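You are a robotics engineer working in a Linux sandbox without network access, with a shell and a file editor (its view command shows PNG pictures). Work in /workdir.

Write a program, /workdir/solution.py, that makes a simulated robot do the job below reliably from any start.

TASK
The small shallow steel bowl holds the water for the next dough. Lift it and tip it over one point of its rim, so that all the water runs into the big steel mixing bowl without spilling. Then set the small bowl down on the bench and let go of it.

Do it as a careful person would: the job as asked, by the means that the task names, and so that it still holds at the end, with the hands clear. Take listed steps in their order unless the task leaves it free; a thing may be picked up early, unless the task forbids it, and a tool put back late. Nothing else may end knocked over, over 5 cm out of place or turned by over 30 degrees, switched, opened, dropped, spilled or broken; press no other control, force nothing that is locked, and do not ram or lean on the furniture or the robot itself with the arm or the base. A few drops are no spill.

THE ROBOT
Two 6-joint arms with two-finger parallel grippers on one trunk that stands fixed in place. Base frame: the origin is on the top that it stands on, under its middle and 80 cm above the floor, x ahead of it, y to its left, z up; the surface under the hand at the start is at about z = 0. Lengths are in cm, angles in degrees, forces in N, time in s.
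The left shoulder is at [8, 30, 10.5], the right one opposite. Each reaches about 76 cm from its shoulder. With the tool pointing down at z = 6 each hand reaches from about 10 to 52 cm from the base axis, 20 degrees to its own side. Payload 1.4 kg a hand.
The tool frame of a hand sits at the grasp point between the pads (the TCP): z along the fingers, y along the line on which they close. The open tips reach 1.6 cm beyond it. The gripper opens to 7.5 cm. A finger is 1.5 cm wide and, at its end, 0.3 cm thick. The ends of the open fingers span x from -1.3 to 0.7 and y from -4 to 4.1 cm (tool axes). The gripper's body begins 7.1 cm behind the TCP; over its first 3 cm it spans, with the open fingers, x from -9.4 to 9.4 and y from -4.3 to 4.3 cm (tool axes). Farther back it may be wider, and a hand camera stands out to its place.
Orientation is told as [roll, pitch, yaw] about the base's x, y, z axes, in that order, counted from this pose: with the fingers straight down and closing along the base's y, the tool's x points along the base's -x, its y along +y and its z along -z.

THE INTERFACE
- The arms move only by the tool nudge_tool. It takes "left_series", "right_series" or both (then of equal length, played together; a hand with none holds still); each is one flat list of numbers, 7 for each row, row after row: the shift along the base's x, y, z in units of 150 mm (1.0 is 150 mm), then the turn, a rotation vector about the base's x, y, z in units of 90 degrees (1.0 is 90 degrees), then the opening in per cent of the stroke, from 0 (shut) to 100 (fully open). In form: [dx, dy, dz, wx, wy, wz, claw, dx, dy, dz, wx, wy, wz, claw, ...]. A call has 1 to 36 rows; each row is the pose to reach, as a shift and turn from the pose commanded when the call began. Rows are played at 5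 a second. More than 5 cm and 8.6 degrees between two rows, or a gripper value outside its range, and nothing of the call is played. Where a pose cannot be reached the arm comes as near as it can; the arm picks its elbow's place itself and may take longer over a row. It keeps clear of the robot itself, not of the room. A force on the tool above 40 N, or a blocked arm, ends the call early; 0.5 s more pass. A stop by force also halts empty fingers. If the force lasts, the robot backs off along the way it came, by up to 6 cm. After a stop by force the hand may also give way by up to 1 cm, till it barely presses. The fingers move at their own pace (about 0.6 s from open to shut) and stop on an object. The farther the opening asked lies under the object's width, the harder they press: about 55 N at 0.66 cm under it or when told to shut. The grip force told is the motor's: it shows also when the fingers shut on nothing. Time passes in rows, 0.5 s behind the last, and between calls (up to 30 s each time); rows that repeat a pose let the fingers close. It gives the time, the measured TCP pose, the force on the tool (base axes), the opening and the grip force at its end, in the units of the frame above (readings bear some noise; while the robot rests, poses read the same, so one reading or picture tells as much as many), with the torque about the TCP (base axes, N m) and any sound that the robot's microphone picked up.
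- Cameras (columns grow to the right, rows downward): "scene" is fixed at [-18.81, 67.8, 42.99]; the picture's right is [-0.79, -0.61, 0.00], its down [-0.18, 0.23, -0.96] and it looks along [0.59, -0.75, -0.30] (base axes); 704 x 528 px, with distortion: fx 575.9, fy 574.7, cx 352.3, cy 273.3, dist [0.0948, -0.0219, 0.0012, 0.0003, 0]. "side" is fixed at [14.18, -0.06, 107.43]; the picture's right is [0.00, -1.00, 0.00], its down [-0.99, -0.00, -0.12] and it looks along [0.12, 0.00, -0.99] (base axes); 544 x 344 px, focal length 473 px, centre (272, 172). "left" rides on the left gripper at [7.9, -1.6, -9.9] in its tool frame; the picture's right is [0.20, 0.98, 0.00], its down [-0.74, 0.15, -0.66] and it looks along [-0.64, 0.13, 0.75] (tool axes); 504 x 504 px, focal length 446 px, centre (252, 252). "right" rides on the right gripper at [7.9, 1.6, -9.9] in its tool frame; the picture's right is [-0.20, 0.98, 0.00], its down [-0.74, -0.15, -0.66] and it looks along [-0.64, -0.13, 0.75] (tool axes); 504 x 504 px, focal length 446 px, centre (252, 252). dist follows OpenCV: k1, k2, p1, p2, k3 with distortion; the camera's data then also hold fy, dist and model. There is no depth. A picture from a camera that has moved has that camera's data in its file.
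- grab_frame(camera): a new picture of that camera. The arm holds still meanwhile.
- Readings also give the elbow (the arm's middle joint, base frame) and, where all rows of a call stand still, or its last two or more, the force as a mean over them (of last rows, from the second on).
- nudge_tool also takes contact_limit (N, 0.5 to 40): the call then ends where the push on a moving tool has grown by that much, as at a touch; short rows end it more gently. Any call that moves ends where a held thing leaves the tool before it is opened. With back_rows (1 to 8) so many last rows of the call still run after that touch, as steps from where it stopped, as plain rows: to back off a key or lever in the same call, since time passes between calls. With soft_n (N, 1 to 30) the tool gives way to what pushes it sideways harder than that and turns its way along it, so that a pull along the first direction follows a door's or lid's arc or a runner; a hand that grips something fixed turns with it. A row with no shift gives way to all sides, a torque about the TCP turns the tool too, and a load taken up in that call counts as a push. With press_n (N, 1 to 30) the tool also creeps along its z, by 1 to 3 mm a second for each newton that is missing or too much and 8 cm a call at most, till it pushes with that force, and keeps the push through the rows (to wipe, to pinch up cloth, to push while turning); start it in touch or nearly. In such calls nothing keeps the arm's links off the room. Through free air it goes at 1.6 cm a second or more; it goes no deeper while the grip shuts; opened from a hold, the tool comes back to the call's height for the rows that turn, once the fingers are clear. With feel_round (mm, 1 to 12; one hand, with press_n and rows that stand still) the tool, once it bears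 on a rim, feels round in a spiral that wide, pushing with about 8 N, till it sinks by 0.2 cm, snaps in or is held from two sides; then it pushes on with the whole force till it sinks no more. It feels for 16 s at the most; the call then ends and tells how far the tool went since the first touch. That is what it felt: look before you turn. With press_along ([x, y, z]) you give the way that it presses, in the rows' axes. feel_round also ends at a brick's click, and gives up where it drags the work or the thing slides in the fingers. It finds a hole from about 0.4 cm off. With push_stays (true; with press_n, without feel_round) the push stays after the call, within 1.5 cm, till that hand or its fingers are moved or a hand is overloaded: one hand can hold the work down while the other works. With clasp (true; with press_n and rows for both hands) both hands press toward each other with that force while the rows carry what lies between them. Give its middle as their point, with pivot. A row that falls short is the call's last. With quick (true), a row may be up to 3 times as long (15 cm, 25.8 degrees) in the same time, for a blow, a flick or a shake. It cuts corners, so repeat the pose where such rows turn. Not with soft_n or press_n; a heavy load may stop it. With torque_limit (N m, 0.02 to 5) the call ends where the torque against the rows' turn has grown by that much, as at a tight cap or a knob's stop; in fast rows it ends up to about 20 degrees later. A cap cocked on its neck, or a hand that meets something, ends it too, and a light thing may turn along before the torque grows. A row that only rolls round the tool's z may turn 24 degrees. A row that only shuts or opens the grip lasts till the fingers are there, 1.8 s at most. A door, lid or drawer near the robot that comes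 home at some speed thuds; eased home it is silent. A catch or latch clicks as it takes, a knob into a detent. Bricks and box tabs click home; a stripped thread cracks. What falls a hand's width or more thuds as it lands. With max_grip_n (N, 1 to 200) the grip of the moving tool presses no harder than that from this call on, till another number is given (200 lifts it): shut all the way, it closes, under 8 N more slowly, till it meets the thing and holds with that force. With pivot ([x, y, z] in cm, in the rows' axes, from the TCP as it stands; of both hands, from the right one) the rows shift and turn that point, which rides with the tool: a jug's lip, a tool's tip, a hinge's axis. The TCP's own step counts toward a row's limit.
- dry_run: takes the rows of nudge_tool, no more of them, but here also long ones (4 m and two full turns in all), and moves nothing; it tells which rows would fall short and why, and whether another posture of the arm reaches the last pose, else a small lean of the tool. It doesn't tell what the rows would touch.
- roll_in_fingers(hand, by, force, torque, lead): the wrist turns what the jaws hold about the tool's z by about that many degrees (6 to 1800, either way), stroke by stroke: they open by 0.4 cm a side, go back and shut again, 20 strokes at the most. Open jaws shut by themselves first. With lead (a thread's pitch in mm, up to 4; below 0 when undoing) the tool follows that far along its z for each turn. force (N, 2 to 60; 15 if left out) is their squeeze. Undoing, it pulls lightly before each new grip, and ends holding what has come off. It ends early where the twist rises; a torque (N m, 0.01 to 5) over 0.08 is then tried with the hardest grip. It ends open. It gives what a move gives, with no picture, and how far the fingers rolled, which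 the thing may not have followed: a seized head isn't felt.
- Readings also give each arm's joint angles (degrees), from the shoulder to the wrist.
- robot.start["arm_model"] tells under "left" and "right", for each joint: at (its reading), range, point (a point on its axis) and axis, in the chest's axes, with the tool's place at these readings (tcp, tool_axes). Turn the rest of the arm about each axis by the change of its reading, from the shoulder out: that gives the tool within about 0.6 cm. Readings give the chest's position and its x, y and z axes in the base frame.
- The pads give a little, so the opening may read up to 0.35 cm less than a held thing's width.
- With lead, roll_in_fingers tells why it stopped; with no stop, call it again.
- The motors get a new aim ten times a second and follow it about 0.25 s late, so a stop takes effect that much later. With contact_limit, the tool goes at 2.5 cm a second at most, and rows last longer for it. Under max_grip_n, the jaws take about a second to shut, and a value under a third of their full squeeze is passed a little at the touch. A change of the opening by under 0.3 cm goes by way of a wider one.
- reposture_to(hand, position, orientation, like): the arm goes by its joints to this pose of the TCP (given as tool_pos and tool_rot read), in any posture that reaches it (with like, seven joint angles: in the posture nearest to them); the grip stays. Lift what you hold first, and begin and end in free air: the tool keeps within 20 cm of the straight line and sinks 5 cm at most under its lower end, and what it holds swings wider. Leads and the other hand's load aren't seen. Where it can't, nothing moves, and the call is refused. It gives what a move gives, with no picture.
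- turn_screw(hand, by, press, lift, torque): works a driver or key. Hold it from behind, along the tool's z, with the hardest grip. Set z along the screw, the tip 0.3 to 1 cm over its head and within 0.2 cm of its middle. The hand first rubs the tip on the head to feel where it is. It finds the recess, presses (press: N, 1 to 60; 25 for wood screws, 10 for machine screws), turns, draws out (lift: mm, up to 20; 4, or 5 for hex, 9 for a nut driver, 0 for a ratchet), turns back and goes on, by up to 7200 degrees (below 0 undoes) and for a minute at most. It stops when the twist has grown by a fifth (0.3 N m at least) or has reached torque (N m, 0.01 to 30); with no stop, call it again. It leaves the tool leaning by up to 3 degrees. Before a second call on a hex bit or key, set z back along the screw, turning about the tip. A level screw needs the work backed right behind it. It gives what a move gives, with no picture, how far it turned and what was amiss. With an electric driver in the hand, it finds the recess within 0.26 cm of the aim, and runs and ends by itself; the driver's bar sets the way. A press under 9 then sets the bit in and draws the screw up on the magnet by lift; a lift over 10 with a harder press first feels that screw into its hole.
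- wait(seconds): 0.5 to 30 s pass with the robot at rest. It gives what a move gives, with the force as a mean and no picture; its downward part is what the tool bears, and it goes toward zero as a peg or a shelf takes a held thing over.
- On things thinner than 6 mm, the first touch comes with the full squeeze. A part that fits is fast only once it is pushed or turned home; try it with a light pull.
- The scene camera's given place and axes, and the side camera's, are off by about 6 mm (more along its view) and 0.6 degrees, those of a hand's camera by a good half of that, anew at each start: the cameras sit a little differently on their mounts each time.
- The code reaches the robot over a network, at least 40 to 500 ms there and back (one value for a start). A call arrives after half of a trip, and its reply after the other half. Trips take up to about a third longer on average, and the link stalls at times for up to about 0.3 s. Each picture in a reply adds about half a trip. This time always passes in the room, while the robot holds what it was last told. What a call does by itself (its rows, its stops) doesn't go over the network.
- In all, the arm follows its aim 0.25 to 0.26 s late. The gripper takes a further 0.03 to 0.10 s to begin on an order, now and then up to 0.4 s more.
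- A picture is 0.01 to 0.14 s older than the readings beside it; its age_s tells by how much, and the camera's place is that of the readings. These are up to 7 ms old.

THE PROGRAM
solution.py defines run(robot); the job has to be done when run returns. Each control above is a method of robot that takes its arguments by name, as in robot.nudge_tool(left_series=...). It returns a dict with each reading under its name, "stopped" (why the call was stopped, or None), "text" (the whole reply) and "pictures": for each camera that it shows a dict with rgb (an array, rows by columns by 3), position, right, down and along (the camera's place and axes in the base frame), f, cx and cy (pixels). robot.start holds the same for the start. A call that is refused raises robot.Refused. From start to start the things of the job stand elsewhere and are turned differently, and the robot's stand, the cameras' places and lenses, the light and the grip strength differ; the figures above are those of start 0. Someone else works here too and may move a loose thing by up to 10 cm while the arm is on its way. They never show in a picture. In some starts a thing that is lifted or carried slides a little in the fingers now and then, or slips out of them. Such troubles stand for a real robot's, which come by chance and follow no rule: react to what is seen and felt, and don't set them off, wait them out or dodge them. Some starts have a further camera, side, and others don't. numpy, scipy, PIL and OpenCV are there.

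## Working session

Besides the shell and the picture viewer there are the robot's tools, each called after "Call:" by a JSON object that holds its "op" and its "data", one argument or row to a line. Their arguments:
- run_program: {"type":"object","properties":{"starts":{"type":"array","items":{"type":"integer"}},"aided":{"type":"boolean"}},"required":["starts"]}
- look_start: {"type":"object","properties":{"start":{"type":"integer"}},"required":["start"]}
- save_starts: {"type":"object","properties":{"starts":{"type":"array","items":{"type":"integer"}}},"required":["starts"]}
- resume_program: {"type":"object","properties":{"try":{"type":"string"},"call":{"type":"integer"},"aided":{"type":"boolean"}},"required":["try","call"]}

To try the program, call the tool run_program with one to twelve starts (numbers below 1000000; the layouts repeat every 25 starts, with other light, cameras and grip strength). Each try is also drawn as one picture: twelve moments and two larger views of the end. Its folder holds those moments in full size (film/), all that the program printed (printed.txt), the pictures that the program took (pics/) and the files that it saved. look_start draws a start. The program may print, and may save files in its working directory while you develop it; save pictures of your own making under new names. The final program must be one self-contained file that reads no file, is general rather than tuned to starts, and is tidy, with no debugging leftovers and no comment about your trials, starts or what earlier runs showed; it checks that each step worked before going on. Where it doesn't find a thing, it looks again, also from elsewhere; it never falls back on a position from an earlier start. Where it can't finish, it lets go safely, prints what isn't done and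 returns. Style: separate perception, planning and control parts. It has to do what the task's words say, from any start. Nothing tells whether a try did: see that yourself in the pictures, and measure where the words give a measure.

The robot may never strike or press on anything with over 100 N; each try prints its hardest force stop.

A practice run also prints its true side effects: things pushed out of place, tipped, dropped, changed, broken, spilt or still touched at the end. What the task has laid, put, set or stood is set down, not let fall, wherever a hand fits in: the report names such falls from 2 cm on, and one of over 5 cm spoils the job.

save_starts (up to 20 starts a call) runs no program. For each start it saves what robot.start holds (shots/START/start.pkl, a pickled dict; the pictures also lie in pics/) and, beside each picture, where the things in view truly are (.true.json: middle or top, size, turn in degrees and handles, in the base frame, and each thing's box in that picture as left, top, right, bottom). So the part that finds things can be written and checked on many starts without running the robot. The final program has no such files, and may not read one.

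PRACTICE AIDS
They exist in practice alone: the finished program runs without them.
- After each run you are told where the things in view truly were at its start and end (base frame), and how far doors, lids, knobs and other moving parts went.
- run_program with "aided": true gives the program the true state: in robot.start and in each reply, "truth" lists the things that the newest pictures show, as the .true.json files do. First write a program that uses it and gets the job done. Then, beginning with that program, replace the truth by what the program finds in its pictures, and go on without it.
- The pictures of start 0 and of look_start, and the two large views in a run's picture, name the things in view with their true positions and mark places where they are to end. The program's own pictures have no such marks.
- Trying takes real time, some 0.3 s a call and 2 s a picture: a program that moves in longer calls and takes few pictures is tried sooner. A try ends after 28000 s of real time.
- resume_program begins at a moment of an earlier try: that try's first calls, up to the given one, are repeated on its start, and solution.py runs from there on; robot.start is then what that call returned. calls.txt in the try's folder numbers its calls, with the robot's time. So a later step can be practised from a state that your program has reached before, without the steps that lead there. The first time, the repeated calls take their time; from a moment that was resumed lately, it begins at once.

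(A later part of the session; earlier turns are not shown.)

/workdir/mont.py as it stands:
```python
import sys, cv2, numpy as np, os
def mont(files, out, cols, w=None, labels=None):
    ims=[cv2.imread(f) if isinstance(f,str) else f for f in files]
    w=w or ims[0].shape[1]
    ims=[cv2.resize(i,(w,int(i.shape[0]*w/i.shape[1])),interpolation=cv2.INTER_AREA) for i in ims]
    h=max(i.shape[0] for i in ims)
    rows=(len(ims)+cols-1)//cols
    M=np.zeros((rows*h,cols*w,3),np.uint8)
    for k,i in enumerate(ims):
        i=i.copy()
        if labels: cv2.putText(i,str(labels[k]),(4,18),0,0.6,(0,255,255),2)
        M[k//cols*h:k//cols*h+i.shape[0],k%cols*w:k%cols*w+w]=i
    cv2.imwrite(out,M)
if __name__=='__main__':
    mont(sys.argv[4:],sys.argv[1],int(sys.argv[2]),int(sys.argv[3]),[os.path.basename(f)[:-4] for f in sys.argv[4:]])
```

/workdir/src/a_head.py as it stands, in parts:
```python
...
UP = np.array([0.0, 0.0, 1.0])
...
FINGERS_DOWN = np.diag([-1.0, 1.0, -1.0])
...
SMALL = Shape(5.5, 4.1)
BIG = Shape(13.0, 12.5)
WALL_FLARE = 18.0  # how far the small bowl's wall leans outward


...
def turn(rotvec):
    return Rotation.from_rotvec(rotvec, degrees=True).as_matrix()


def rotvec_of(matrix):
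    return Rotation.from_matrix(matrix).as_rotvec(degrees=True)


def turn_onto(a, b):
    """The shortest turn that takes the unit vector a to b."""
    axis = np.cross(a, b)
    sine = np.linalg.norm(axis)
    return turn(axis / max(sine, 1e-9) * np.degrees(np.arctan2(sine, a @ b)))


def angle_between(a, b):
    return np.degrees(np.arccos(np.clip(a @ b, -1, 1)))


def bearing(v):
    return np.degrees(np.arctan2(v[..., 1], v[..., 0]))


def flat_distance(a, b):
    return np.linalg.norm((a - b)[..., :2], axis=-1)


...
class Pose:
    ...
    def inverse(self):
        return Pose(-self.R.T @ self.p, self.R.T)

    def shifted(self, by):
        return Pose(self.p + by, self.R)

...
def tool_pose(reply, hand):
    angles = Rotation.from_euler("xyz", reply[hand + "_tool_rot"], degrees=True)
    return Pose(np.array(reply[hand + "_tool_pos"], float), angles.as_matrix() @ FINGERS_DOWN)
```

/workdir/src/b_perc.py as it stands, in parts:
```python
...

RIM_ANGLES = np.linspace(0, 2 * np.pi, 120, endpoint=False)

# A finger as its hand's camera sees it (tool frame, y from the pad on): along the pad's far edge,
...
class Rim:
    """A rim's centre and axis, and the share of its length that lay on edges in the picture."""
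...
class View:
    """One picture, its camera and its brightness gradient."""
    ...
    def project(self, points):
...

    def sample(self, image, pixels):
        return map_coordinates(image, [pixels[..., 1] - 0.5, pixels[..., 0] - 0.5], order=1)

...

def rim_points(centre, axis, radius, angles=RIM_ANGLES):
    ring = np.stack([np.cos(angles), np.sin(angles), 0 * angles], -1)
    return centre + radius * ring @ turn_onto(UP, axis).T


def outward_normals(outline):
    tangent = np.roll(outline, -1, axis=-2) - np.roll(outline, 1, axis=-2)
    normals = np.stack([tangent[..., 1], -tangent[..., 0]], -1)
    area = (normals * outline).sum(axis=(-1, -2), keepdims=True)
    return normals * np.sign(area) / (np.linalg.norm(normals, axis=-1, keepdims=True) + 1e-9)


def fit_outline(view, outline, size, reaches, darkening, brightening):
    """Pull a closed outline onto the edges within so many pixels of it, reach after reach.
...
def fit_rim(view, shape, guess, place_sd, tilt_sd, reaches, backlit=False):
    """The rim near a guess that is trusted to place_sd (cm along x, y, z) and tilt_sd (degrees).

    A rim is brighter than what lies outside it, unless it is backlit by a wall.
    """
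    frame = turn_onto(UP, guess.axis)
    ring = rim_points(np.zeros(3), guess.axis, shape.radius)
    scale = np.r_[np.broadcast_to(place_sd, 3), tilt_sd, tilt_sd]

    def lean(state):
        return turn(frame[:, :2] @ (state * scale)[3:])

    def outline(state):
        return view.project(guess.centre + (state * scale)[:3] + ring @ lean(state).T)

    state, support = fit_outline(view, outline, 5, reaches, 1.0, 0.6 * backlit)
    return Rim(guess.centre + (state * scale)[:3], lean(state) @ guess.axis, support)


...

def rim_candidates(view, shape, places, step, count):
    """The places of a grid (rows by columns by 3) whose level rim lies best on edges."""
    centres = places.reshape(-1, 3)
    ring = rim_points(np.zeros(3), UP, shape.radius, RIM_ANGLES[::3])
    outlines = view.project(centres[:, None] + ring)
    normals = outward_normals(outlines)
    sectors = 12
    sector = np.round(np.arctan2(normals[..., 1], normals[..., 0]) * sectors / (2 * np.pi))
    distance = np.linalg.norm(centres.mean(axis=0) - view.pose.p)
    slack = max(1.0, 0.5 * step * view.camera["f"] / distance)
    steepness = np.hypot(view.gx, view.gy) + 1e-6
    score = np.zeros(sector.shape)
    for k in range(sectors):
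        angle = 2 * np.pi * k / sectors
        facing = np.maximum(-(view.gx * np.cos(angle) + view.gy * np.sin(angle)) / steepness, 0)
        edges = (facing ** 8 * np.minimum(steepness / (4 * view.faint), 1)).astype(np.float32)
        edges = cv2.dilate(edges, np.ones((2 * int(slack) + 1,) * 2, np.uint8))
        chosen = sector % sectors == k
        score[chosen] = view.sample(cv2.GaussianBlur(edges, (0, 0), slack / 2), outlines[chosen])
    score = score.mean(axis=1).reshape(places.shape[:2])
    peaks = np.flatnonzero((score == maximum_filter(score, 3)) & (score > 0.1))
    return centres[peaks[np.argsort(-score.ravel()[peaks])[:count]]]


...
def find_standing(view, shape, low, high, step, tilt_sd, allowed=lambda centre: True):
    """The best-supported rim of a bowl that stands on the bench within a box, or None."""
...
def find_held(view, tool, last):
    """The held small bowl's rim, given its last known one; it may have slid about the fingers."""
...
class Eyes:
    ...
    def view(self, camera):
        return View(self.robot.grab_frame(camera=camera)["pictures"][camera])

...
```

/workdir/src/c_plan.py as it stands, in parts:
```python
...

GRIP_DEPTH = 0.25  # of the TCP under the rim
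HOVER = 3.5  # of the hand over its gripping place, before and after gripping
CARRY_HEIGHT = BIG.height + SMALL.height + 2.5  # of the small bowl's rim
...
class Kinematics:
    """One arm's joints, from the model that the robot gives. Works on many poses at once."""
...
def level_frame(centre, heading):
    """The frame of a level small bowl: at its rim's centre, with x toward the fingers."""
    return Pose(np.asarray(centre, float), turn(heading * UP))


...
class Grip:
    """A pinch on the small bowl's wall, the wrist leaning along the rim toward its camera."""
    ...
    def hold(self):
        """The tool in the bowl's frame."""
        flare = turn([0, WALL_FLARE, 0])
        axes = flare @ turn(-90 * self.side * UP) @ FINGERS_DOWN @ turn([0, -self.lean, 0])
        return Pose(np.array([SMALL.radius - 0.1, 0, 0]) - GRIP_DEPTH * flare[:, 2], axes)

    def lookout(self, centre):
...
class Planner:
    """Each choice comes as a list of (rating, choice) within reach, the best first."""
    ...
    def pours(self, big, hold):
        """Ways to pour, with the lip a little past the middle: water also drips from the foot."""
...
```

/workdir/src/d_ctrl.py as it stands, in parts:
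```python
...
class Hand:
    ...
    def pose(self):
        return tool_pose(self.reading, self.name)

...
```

```bash
cd /workdir && cat > th2.py <<'E'
import pickle,time,glob
from mont import mont
exec(open('src/a_head.py').read()+open('src/b_perc.py').read())
np.set_printoptions(precision=2,suppress=True,linewidth=200)
M={4:(0.09,-0.63,0),7:(0.24,-0.57,-0.33),12:(0.05,-0.42,1.2),0:(-0.27,-0.52,-0.62)}
ims=[]
for s in (0,4,7,12):
    mount=Pose(np.array(M[s]),turn([0,0.07,0.2]));rim=None;print('start',s)
    for n,kw,o,last in pickle.load(open(f'runs/005_start{s}/log.pkl','rb')):
        if n=='grab_frame' and kw['camera']=='left':
            v=View(o['pictures']['left'],mount);T=tool_pose(last,'left');tr=[t for t in o['truth'] if 'small' in t['name']][0]
            if rim is None:
                rim=find_standing(v,SMALL,np.array(tr['centre'])-5,np.array(tr['centre'])+5,0.5,3.0);k=0
            elif last['left_finger_gap']>2 and k<2:
                rim=fit_rim(v,SMALL,rim,0.4,1.5,(24,14,7,3,2),True);k+=1
            elif last['left_finger_gap']<2:
                D=T@Tl.inverse();g=Rim(D.p+D.R@rim.centre,D.R@rim.axis)
                rim=find_held(v,T,g)
            else: continue
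            Tl=T
            c=T.R.T@(rim.centre-T.p);a=T.R.T@rim.axis
            tip=np.array([0.15,0,1.65])-c
            print('  ',rim.centre,rim.axis,round(rim.support,2),'| tool:',c,a,'tip depth %.2f rad %.2f'%(-tip@a,np.linalg.norm(tip-(tip@a)*a)),'| true',tr['centre'],tr['tilt'],'gap',last['left_finger_gap'])
            im=np.ascontiguousarray(o['pictures']['left']['rgb'][:,:,::-1])
            for q in v.project(rim_points(rim.centre,rim.axis,5.5)): cv2.circle(im,tuple(((q-0.5)*16).astype(int)),16,(0,0,255),-1,cv2.LINE_AA,4)
            ims.append(im[:340])
mont(ims[:16],'v/a.png',4);mont(ims[16:],'v/b.png',4)
E
python3 th2.py
```

```text
start 0
   [25.67 24.37  4.1 ] [-0.   -0.05  1.  ] 0.93 | tool: [0.78 2.17 7.84] [-0.26  0.26 -0.93] tip depth -5.35 rad 3.83 | true [25.1, 23.5, 2.1] 0 gap 3.01
   [25.77 24.1   4.17] [-0.01 -0.05  1.  ] 0.75 | tool: [2.83 3.26 3.55] [-0.54  0.3  -0.79] tip depth -1.97 rad 4.18 | true [25.1, 23.5, 2.1] 0 gap 3.01
   [25.79 23.89  4.18] [-0.01 -0.05  1.  ] 0.58 | tool: [1.5  4.5  0.91] [-0.54  0.31 -0.78] tip depth 1.22 rad 4.60 | true [25.1, 23.5, 2.1] 0 gap 3.01
   [25.58 23.68  7.45] [0.26 0.03 0.97] 0.47 | tool: [1.65 4.36 0.86] [-0.7   0.42 -0.58] tip depth 1.21 rad 4.51 | true [26.0, 23.5, 5.4] 5 gap 0.45
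   [26.56 23.77 18.47] [-0.01 -0.04  1.  ] 0.42 | tool: [1.41 5.01 0.9 ] [-0.61  0.34 -0.72] tip depth 1.47 rad 5.01 | true [26.6, 23.0, 16.2] 0 gap 0.45
   [32.   -7.25 18.79] [-0.03 -0.09  1.  ] 0.42 | tool: [1.65 4.89 1.04] [-0.7   0.41 -0.59] tip depth 1.30 rad 4.98 | true [32.0, -8.6, 16.8] 9 gap 0.45
   [37.98 -5.81 20.17] [ 0.62  0.78 -0.11] 0.48 | tool: [1.41 5.08 1.74] [-0.71  0.42 -0.57] tip depth 1.17 rad 5.11 | true [36.8, -6.8, 21.0] 91 gap 0.43
   [25.47 23.86  7.5 ] [0.18 0.03 0.98] 0.44 | tool: [1.34 5.02 1.6 ] [-0.71  0.41 -0.57] tip depth 1.25 rad 5.00 | true [25.1, 23.1, 5.6] 1 gap 0.42
start 4
   [35.41 24.35  3.72] [-0.06  0.02  1.  ] 0.96 | tool: [-0.48  0.47  8.02] [-0.18  0.33 -0.93] tip depth -5.63 rad 3.09 | true [35.0, 24.9, 2.1] 0 gap 2.99
   [35.3  24.1   3.85] [-0.07  0.04  1.  ] 0.63 | tool: [3.43 4.11 3.71] [-0.54  0.32 -0.78] tip depth -2.07 rad 5.26 | true [35.0, 24.9, 2.1] 0 gap 2.99
   [35.15 24.36  3.77] [-0.07  0.04  1.  ] 0.51 | tool: [2.09 5.35 0.98] [-0.54  0.33 -0.77] tip depth 1.20 rad 5.60 | true [35.0, 24.9, 2.1] 0 gap 2.99
   [36.13 25.07  7.2 ] [-0.07  0.06  1.  ] 0.36 | tool: [1.8  5.44 0.71] [-0.54  0.35 -0.77] tip depth 1.72 rad 5.50 | true [37.8, 25.2, 5.2] 1 gap 0.25
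   [34.69 25.72 18.46] [-0.03  0.11  0.99] 0.38 | tool: [1.5  4.87 0.71] [-0.51  0.35 -0.79] tip depth 1.75 rad 4.84 | true [35.7, 24.8, 15.7] 3 gap 0.27
   [ 25.21 -15.15  18.5 ] [0.04 0.01 1.  ] 0.22 | tool: [1.68 4.86 0.92] [-0.55  0.34 -0.76] tip depth 1.38 rad 4.96 | true [26.4, -15.8, 14.7] 3 gap 0.23
   [ 29.9  -14.5   19.54] [ 0.58  0.8  -0.12] 0.32 | tool: [1.82 4.94 1.27] [-0.49  0.25 -0.84] tip depth 0.75 rad 5.18 | true [30.6, -16.9, 18.6] 100 gap 0.19
   [36.53 25.09  6.11] [-0.13  0.04  0.99] 0.39 | tool: [1.81 5.01 1.79] [-0.44  0.36 -0.82] tip depth 0.95 rad 5.19 | true [37.9, 25.7, 4.2] 4 gap 0.19
start 7
   [21.74 24.07  3.85] [-0.05  0.04  1.  ] 0.95 | tool: [-0.3  -0.04  7.69] [-0.19  0.34 -0.92] tip depth -5.50 rad 2.54 | true [21.6, 24.9, 2.1] 0 gap 2.96
   [21.54 23.67  3.66] [-0.04  0.06  1.  ] 0.62 | tool: [3.74 3.71 3.57] [-0.54  0.33 -0.77] tip depth -2.20 rad 5.05 | true [21.6, 24.9, 2.1] 0 gap 2.96
   [21.52 23.73  3.79] [-0.01  0.03  1.  ] 0.38 | tool: [1.91 5.29 0.26] [-0.57  0.31 -0.76] tip depth 1.67 rad 5.50 | true [21.7, 24.7, 2.2] 4 gap 2.94
   [20.89 23.27  7.59] [0.06 0.03 1.  ] 0.34 | tool: [2.11 5.07 0.4 ] [-0.59  0.3  -0.75] tip depth 1.31 rad 5.42 | true [23.7, 24.4, 4.6] 3 gap 0.18
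   [25.53 23.46 19.51] [ 0.08 -0.15  0.99] 0.21 | tool: [2.25 5.09 0.53] [-0.6   0.33 -0.73] tip depth 1.24 rad 5.48 | true [27.1, 22.2, 15.5] 4 gap 0.19
   [20.89 -6.72 19.2 ] [ 0.04 -0.03  1.  ] 0.25 | tool: [2.49 5.06 1.31] [-0.49  0.37 -0.79] tip depth 0.99 rad 5.49 | true [22.2, -7.7, 15.7] 5 gap 0.19
   [24.44 -3.11 19.2 ] [ 0.46  0.86 -0.2 ] 0.32 | tool: [2.49 5.07 1.49] [-0.46  0.37 -0.81] tip depth 0.93 rad 5.51 | true [25.6, -5.8, 18.4] 96 gap 0.16
   [19.92 23.12  7.92] [0.02 0.07 1.  ] 0.41 | tool: [2.33 4.92 1.67] [-0.46  0.37 -0.81] tip depth 0.80 rad 5.32 | true [21.9, 24.4, 5.8] 4 gap 0.16
start 12
   [37.43 33.84  2.99] [ 0.06 -0.02  1.  ] 0.61 | tool: [ 2.26 -1.04  8.27] [-0.27 -0.35 -0.9 ] tip depth -6.14 rad 3.42 | true [38.0, 34.4, 2.1] 0 gap 2.96
   [37.65 33.91  2.48] [ 0.07 -0.03  1.  ] 0.59 | tool: [ 2.59 -4.    5.77] [-0.54 -0.34 -0.77] tip depth -3.15 rad 5.39 | true [38.0, 34.4, 2.1] 0 gap 2.96
   [37.9  33.92  2.48] [ 0.07 -0.03  1.  ] 0.57 | tool: [ 0.51 -5.09  2.4 ] [-0.55 -0.32 -0.77] tip depth 0.84 rad 5.08 | true [38.0, 34.4, 2.1] 0 gap 2.96
   [37.29 33.95  5.28] [ 0.07 -0.08  0.99] 0.48 | tool: [ 0.87 -4.85  2.49] [-0.5  -0.35 -0.79] tip depth 0.65 rad 4.93 | true [37.0, 34.1, 4.9] 3 gap 0.29
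   [36.8  33.65 18.44] [ 0.06 -0.05  1.  ] 0.46 | tool: [ 0.85 -4.87  2.52] [-0.5  -0.35 -0.79] tip depth 0.65 rad 4.95 | true [36.3, 34.2, 17.9] 2 gap 0.29
   [25.91 -0.97 18.34] [-0.08  0.02  1.  ] 0.46 | tool: [ 0.71 -4.93  2.58] [-0.44 -0.33 -0.83] tip depth 0.63 rad 5.01 | true [25.7, -1.5, 17.1] 6 gap 0.24
   [19.34 -3.27 19.79] [-0.83  0.51 -0.22] 0.43 | tool: [ 0.76 -4.84  2.51] [-0.46 -0.34 -0.82] tip depth 0.66 rad 4.90 | true [19.2, -4.1, 20.6] 103 gap 0.22
   [37.45 33.45  5.71] [ 0.06 -0.05  1.  ] 0.45 | tool: [ 1.05 -4.79  2.53] [-0.44 -0.34 -0.83] tip depth 0.50 rad 4.93 | true [37.6, 34.0, 5.2] 1 gap 0.2
```

View /workdir/v/a.png

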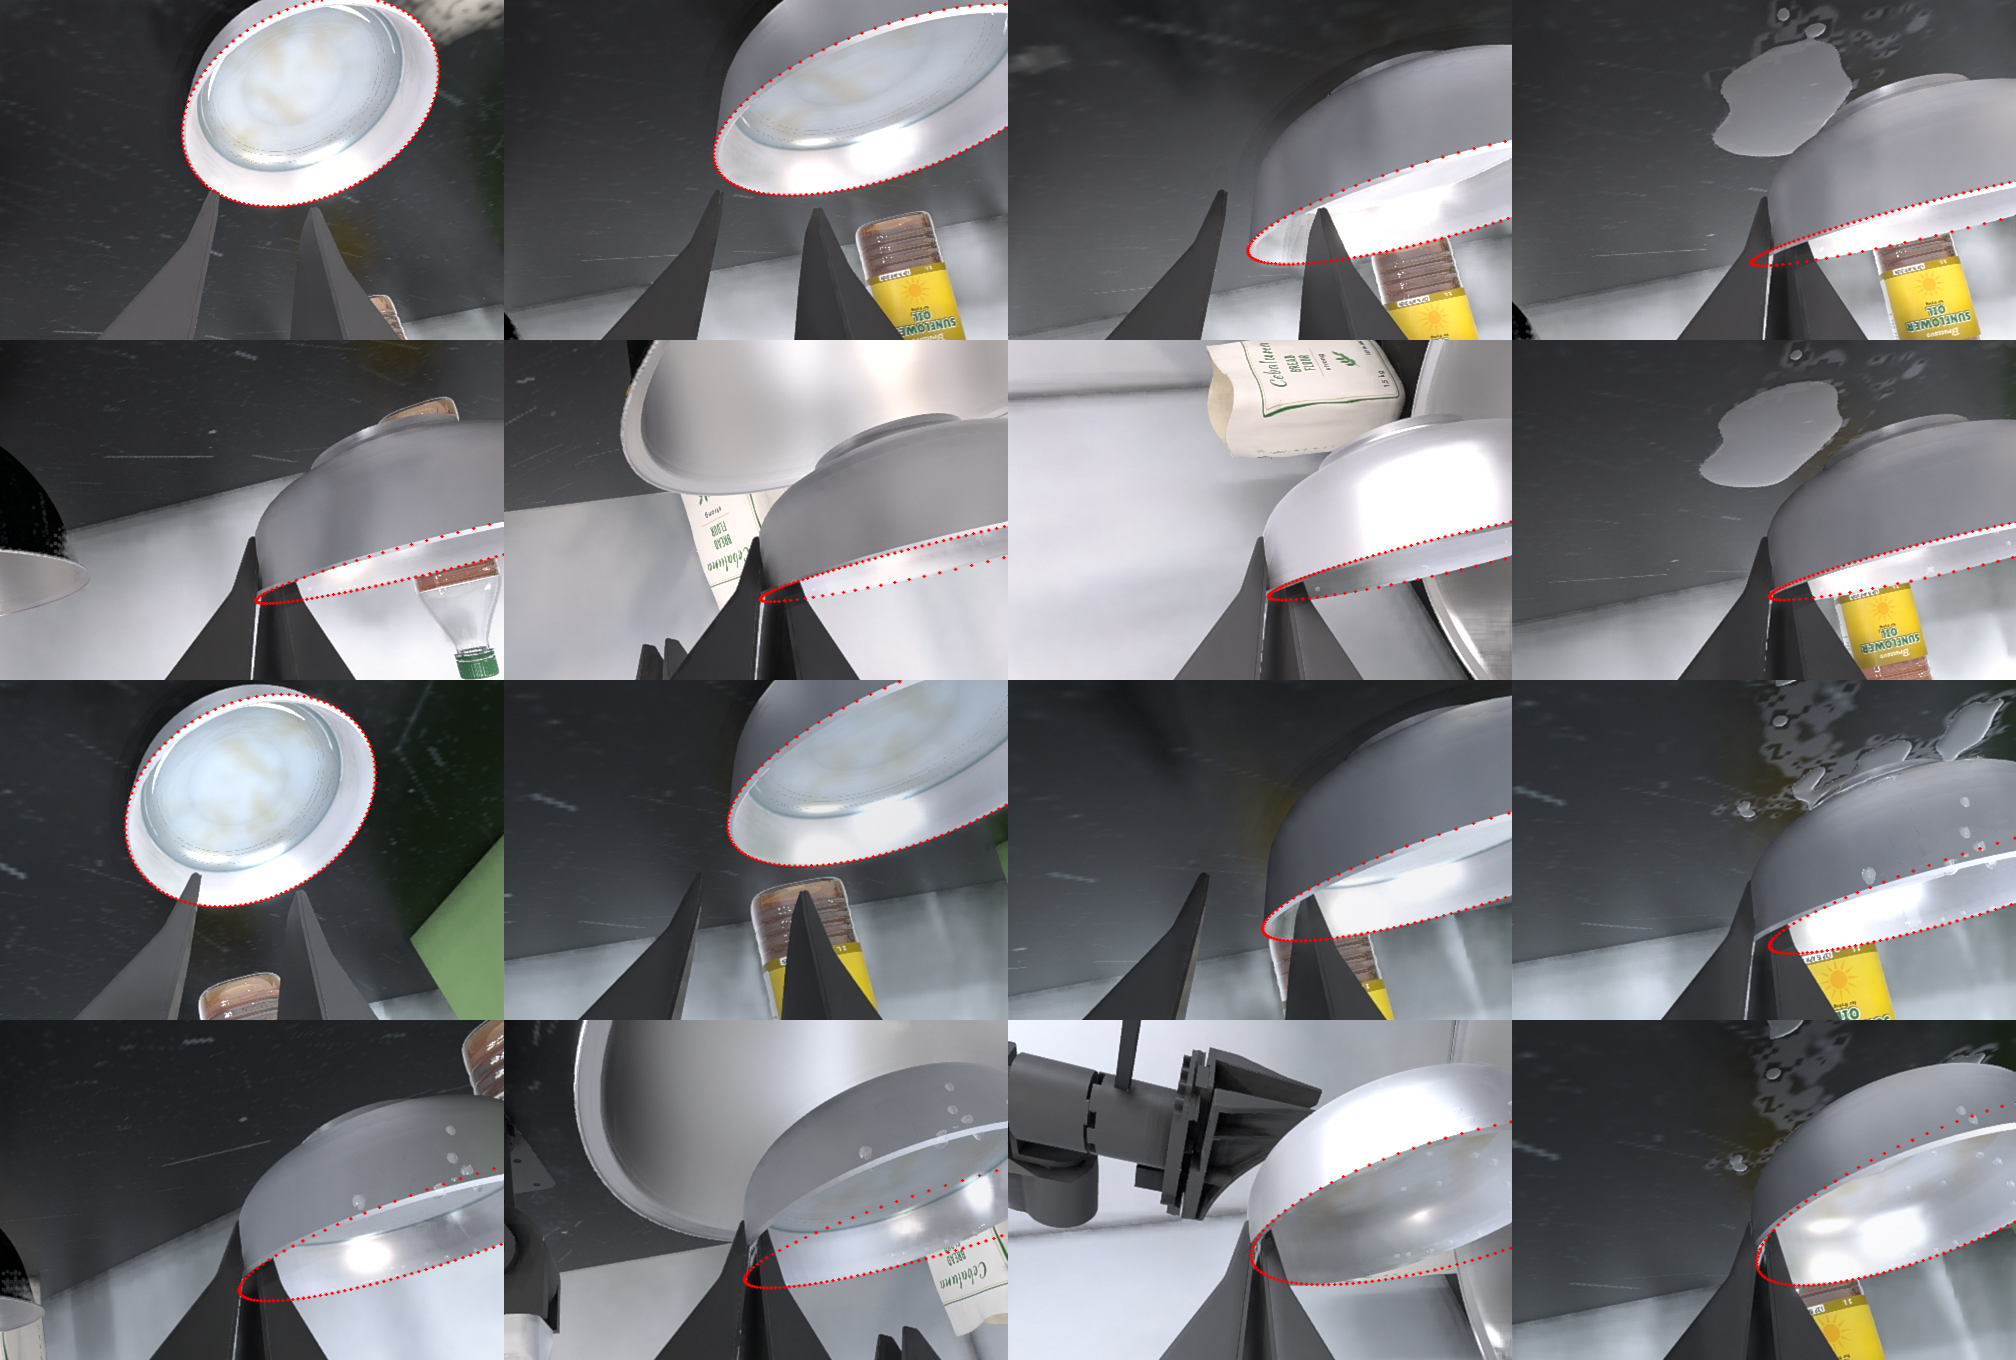

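```bash
cd /workdir && cat > t8.py <<'E'
import pickle,glob,json
exec(open('src/a_head.py').read()+open('src/b_perc.py').read()+open('src/c_plan.py').read())
for s in range(25):
    if s==16: continue
    d=pickle.load(open(f'shots/{s}/start.pkl','rb')); th={}
    for f in glob.glob(f'shots/{s}/pics/*.true.json'):
        for t in json.load(open(f))['things']: th[t['name']]=t
    big=np.r_[th['steel mixing bowl']['centre'][:2],12.5]; sm=np.r_[th['small steel bowl']['centre'][:2],4.1]
    P=Planner(Kinematics(d,'left')); out='%2d r %2.0f R %2.0f '%(s,flat_distance(sm,P.arm.base),flat_distance(big,P.arm.base))
    for side in (-1,1):
        for lean in (10,20,25,30,35):
            ps=P.pours(big,Grip(side,lean).hold())
            hs=bearing(P.arm.base-sm)-side*np.arange(0,160,7.5)
            g=[level_frame(sm,h)@Grip(side,lean).hold() for h in hs]
            room=P.room([[x,x.shifted(7*UP)] for x in g],big)
            out+=' %3.0f/%3.0f'%(ps[0][0] if ps else -9,room.max())
        out+=' |'
    print(out)
E
python3 t8.py
```

```text
 0 r 20 R 48   -9/ 20   6/ 25  18/ 26  23/ 28  23/ 28 |  -9/ 19   6/ 23  18/ 24  23/ 27  23/ 27 |
 1 r 32 R 33    7/ 29  20/ 29  22/ 28  22/ 28  22/ 28 |   6/ 29  20/ 29  19/ 28  21/ 28  21/ 28 |
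 2 r 18 R 52   -9/ 17  -3/ 21   9/ 24  22/ 27  23/ 27 |  -9/ 16  -3/ 19   9/ 22  22/ 22  23/ 24 |
 3 r 25 R 43   -5/ 28  15/ 29  22/ 28  23/ 28  23/ 28 |  -5/ 29  15/ 29  21/ 28  22/ 28  22/ 28 |
 4 r 29 R 52   -9/ 29  -3/ 29   9/ 28  22/ 28  23/ 28 |  -9/ 29  -3/ 29   9/ 28  22/ 28  23/ 28 |
 5 r 29 R 42   -4/ 29  15/ 29  22/ 28  23/ 28  23/ 28 |  -4/ 29  15/ 29  21/ 28  22/ 28  22/ 28 |
 6 r 23 R 39    3/ 26  18/ 23  22/ 22  23/ 21  22/ 21 |   2/ 28  17/ 28  21/ 28  21/ 28  22/ 28 |
 7 r 16 R 42   -3/ 15  16/ 19  22/ 21  23/ 21  23/ 23 |  -3/ 14  16/ 17  21/ 17  22/ 19  22/ 20 |
 8 r 26 R 42   -3/ 29  16/ 27  22/ 26  23/ 24  23/ 24 |  -3/ 29  16/ 29  22/ 28  23/ 28  23/ 28 |
 9 r 18 R 41    1/ 17  17/ 21  22/ 23  23/ 26  23/ 26 |   1/ 15  17/ 19  22/ 21  23/ 21  23/ 23 |
10 r 16 R 37    5/ 15  19/ 18  22/ 20  22/ 20  22/ 22 |   4/ 13  18/ 16  21/ 16  21/ 18  22/ 19 |
11 r 20 R 49   -9/ 19   4/ 24  17/ 26  23/ 28  23/ 28 |  -9/ 18   5/ 21  17/ 23  23/ 25  23/ 26 |
12 r 32 R 36    5/ 29  16/ 29  21/ 28  19/ 28  21/ 28 |   5/ 29  19/ 29  20/ 28  21/ 28  22/ 28 |
13 r 31 R 42   -3/ 29  16/ 29  22/ 28  23/ 28  23/ 28 |  -3/ 29  16/ 29  22/ 28  22/ 28  22/ 28 |
14 r 25 R 47   -9/ 28   8/ 29  19/ 28  23/ 28  23/ 28 |  -9/ 29   8/ 29  19/ 28  23/ 28  23/ 28 |
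15 r 27 R 49   -9/ 29   4/ 29  16/ 28  23/ 28  23/ 28 |  -9/ 29   4/ 29  16/ 28  22/ 28  23/ 28 |
17 r 29 R 40    1/ 29  17/ 29  22/ 28  23/ 28  23/ 28 |   1/ 29  17/ 29  22/ 28  22/ 28  22/ 28 |
18 r 16 R 40    2/ 15  18/ 18  22/ 21  23/ 21  23/ 23 |   2/ 14  17/ 17  21/ 17  21/ 19  22/ 20 |
19 r 21 R 36    5/ 21  19/ 26  22/ 28  22/ 28  23/ 28 |   5/ 26  19/ 24  21/ 26  21/ 28  22/ 28 |
20 r 21 R 41   -2/ 17  16/ 15  22/ 15  23/ 14  23/ 13 |  -2/ 23  16/ 23  22/ 24  22/ 28  22/ 28 |
21 r 18 R 43   -4/ 17  15/ 21  22/ 24  23/ 27  23/ 27 |  -5/ 16  15/ 19  21/ 22  22/ 21  22/ 24 |
22 r 29 R 39    3/ 29  18/ 29  22/ 28  23/ 28  23/ 28 |   3/ 29  18/ 29  22/ 28  21/ 28  22/ 28 |
23 r 32 R 38    4/ 29  19/ 29  22/ 28  23/ 28  23/ 28 |   3/ 29  18/ 29  21/ 28  21/ 28  22/ 28 |
24 r 22 R 43   -5/ 25  15/ 21  21/ 20  23/ 19  23/ 19 |  -5/ 27  15/ 25  21/ 28  23/ 28  23/ 28 |
```

```bash
cd /workdir && python3 - <<'E'
s=open('src/b_perc.py').read()
old=s[s.index('def rim_candidates'):s.index('BENCH = ')]
new='''def best_outlines(view, outlines, slack, count):
    """Indices of the outlines (a grid of them) that lie best on edges, give or take slack pixels."""
    normals = outward_normals(outlines)
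    sectors = 12
    sector = np.round(np.arctan2(normals[..., 1], normals[..., 0]) * sectors / (2 * np.pi))
    steepness = np.hypot(view.gx, view.gy) + 1e-6
    score = np.zeros(sector.shape)
    for k in range(sectors):
        angle = 2 * np.pi * k / sectors
        facing = np.maximum(-(view.gx * np.cos(angle) + view.gy * np.sin(angle)) / steepness, 0)
        edges = (facing ** 8 * np.minimum(steepness / (4 * view.faint), 1)).astype(np.float32)
        edges = cv2.dilate(edges, np.ones((2 * int(slack) + 1,) * 2, np.uint8))
        chosen = sector % sectors == k
        score[chosen] = view.sample(cv2.GaussianBlur(edges, (0, 0), slack / 2), outlines[chosen])
    score = score.mean(axis=-1)
    peaks = np.argwhere((score == maximum_filter(score, 3)) & (score > 0.1))
    return sorted(map(tuple, peaks), key=lambda index: -score[index])[:count]


def find_standing(view, shape, low, high, step, tilt_sd, allowed=lambda centre: True):
    """The best-supported rim of a bowl that stands on the bench within a box, or None."""
    x, y = np.meshgrid(np.arange(low[0], high[0], step), np.arange(low[1], high[1], step))
    places = np.stack([x, y, np.full_like(x, shape.height)], -1)
    outlines = view.project(places[..., None, :] + shape.radius * RING[::3])
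    best = None
    for index in best_outlines(view, outlines, max(1.0, view.pixels(step / 2, places)), 10):
        reach = int(max(5, view.pixels(1.5 * step, places[index])))
        reaches = (reach, max(4, 2 * reach // 3), max(3, reach // 3), 3, 2)
        rim = fit_rim(view, shape, Rim(places[index], UP), (3.0, 3.0, 1.0), tilt_sd, reaches)
        plausible = (abs(rim.centre[2] - shape.height) < 4.0
                     and angle_between(rim.axis, UP) < 4 * tilt_sd and allowed(rim.centre))
        if plausible and (best is None or rim.support > best.support):
            best = rim
    return best


def find_held(view, meant):
    """The pinched small bowl's pose and its support, given the pose that it was meant to have.

    Between the pads it can slide down and pivot; it can only sag, swivel or shift a little.
    """
    def slid(down, pivot, sag, swivel=0.0, shift=0.0):
        R = turn(WALL @ [pivot, sag, swivel])
        return meant @ Pose(PINCH - R @ PINCH + WALL @ [shift, 0, -down], R)

    def pixels(bowl, ring=RING):
        return view.project(bowl.p + SMALL.radius * ring @ bowl.R.T)

    grid = np.stack(np.meshgrid(np.arange(-0.6, 1.7, 0.15), np.arange(-25, 26, 2.5),
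                                (-3.0, 0.0, 3.0)), -1)
    outlines = np.array([pixels(slid(*slip), RING[::2]) for slip in grid.reshape(-1, 3)])
    best, best_support = meant, 0.0
    for index in best_outlines(view, outlines.reshape(*grid.shape[:3], -1, 2), 4.0, 8):
        def bowl(state):
            return slid(*np.r_[grid[index], 0, 0] + state * [0.3, 4.0, 2.0, 3.0, 0.1])

        state, support = fit_outline(view, lambda x: pixels(bowl(x)), 5, (12, 7, 4, 2), 1.0, 0.6)
        if support > best_support:
            best, best_support = bowl(state), support
    return best, best_support


'''
s=s.replace(old,new)
s=s.replace('''RIM_ANGLES = np.linspace(0, 2 * np.pi, 120, endpoint=False)
''','''RING = turn(np.outer(np.arange(0, 360, 3), UP))[:, :, 0]
''')
s=s.replace('''def rim_points(centre, axis, radius, angles=RIM_ANGLES):
    ring = np.stack([np.cos(angles), np.sin(angles), 0 * angles], -1)
    return centre + radius * ring @ turn_onto(UP, axis).T


''','')
s=s.replace("ring = rim_points(np.zeros(3), guess.axis, shape.radius)","ring = shape.radius * RING @ frame.T")
s=s.replace('''    def sample(self''','''    def pixels(self, length, places):
        """How long a length looks at the middle of these places."""
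        middle = np.reshape(places, (-1, 3)).mean(axis=0)
        return length * self.camera["f"] / np.linalg.norm(middle - self.pose.p)

    def sample(self''')
open('src/b_perc.py','w').write(s)
s=open('src/a_head.py').read()
s=s.replace('''WALL_FLARE = 18.0  # how far the small bowl's wall leans outward
''','')
s=s.replace('''def rotvec_of(''','''# The small bowl's frame lies at its rim's centre, with z along its axis and x toward the fingers.
WALL = turn([0, 19.0, 0])  # axes of its flared wall there: outward, along the rim, up the wall
PINCH = np.array([SMALL.radius - 0.2, 0, 0]) - 0.8 * WALL[:, 2]  # the middle of the pinched patch


def rotvec_of(''')
open('src/a_head.py','w').write(s)
s=open('src/c_plan.py').read()
s=s.replace('''        flare = turn([0, WALL_FLARE, 0])
        axes = flare @ turn(-90 * self.side * UP) @ FINGERS_DOWN @ turn([0, -self.lean, 0])
        return Pose(np.array([SMALL.radius - 0.1, 0, 0]) - GRIP_DEPTH * flare[:, 2], axes)
''','''        axes = WALL @ turn(-90 * self.side * UP) @ FINGERS_DOWN @ turn([0, -self.lean, 0])
        return Pose(PINCH - axes @ PAD, axes)
''')
s=s.replace("GRIP_DEPTH = 0.25  # of the TCP under the rim\n","PAD = np.array([0.0, 0.0, 0.6])  # the middle of the pads' pinching part, in the tool frame\n")
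open('src/c_plan.py','w').write(s)
E
cat > th2.py <<'E'
import pickle,time,glob
from mont import mont
exec(open('src/a_head.py').read()+open('src/b_perc.py').read()+open('src/c_plan.py').read())
np.set_printoptions(precision=2,suppress=True,linewidth=200)
M={4:(0.09,-0.63,0),7:(0.24,-0.57,-0.33),12:(0.05,-0.42,1.2),0:(-0.27,-0.52,-0.62)}
ims=[]
for s in (0,4,7,12):
    mount=Pose(np.array(M[s]),turn([0,0.07,0.2]));print('start',s)
    H=Grip(1 if s==12 else -1,35).hold()
    for n,kw,o,last in pickle.load(open(f'runs/005_start{s}/log.pkl','rb')):
        if n=='grab_frame' and kw['camera']=='left' and last['left_finger_gap']<2:
            v=View(o['pictures']['left'],mount);T=tool_pose(last,'left');tr=[t for t in o['truth'] if 'small' in t['name']][0]
            meant=T@H.inverse();t=time.time()
            b,sup=find_held(v,meant)
            D=meant.inverse()@b
            print('  ',round(sup,2),'shift',WALL.T@(D.p+D.R@PINCH-PINCH),'rot',WALL.T@rotvec_of(D.R),'| true',tr['centre'],tr['tilt'],'gap',last['left_finger_gap'],round(time.time()-t,2))
            im=np.ascontiguousarray(o['pictures']['left']['rgb'][:,:,::-1])
            for q in v.project(b.p+5.5*RING@b.R.T): cv2.circle(im,tuple(((q-0.5)*16).astype(int)),16,(0,0,255),-1,cv2.LINE_AA,4)
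            ims.append(im[:320,(0 if s==12 else 104):(400 if s==12 else 504)])
mont(ims,'v/a.png',5)
E
python3 th2.py
```

```text
start 0
   0.49 shift [ 0.06 -0.   -0.16] rot [-16.02  -5.53   0.32] | true [26.0, 23.5, 5.4] 5 gap 0.45 0.27
   0.42 shift [ 0.03 -0.   -0.22] rot [-16.29  -5.34   0.8 ] | true [26.6, 23.0, 16.2] 0 gap 0.45 0.27
   0.46 shift [-0.01  0.   -0.47] rot [-11.02  -5.62   0.9 ] | true [32.0, -8.6, 16.8] 9 gap 0.45 0.29
   0.49 shift [ 0.01  0.   -0.34] rot [-15.97  -5.48   0.2 ] | true [36.8, -6.8, 21.0] 91 gap 0.43 0.26
   0.47 shift [ 0.02  0.   -0.24] rot [-16.25  -5.16   0.92] | true [25.1, 23.1, 5.6] 1 gap 0.42 0.27
start 4
   0.48 shift [ 0.05 -0.   -0.18] rot [-0.19  0.21 -1.43] | true [37.8, 25.2, 5.2] 1 gap 0.25 0.28
   0.38 shift [-0.05  0.   -0.23] rot [ 2.93 -0.58 -0.19] | true [35.7, 24.8, 15.7] 3 gap 0.27 0.27
   0.39 shift [-0.01 -0.   -1.19] rot [ 7.31 -1.11 -1.37] | true [26.4, -15.8, 14.7] 3 gap 0.23 0.27
   0.37 shift [-0.02 -0.   -1.33] rot [ 7.77 -0.55 -0.45] | true [30.6, -16.9, 18.6] 100 gap 0.19 0.27
   0.52 shift [ 0.1  -0.   -1.19] rot [ 7.27 -0.04 -2.52] | true [37.9, 25.7, 4.2] 4 gap 0.19 0.27
start 7
   0.44 shift [-0.06  0.   -1.23] rot [ 5.45 -1.05 -0.2 ] | true [23.7, 24.4, 4.6] 3 gap 0.18 0.27
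   0.49 shift [ 0.05  0.   -1.58] rot [ 6.62 -0.78 -2.73] | true [27.1, 22.2, 15.5] 4 gap 0.19 0.27
   0.5 shift [ 0.03  0.   -1.62] rot [ 6.87 -0.74 -3.3 ] | true [22.2, -7.7, 15.7] 5 gap 0.19 0.27
   0.42 shift [-0.02  0.   -1.53] rot [ 6.15 -0.5  -0.46] | true [25.6, -5.8, 18.4] 96 gap 0.16 0.26
   0.48 shift [-0.03 -0.   -1.5 ] rot [ 6.06 -1.1  -0.97] | true [21.9, 24.4, 5.8] 4 gap 0.16 0.27
start 12
   0.35 shift [ 0.01 -0.   -0.84] rot [-1.76 -1.94 -1.07] | true [37.0, 34.1, 4.9] 3 gap 0.29 0.28
   0.42 shift [ 0.08  0.   -0.95] rot [-2.84 -1.41  1.4 ] | true [36.3, 34.2, 17.9] 2 gap 0.29 0.26
   0.37 shift [ 0.    0.   -0.93] rot [-7.05 -1.03  1.12] | true [25.7, -1.5, 17.1] 6 gap 0.24 0.26
   0.4 shift [ 0.08  0.   -0.83] rot [-5.08 -1.4  -0.69] | true [19.2, -4.1, 20.6] 103 gap 0.22 0.26
   0.37 shift [ 0.06  0.   -1.16] rot [-7.5  -1.66 -0.23] | true [37.6, 34.0, 5.2] 1 gap 0.2 0.26
```

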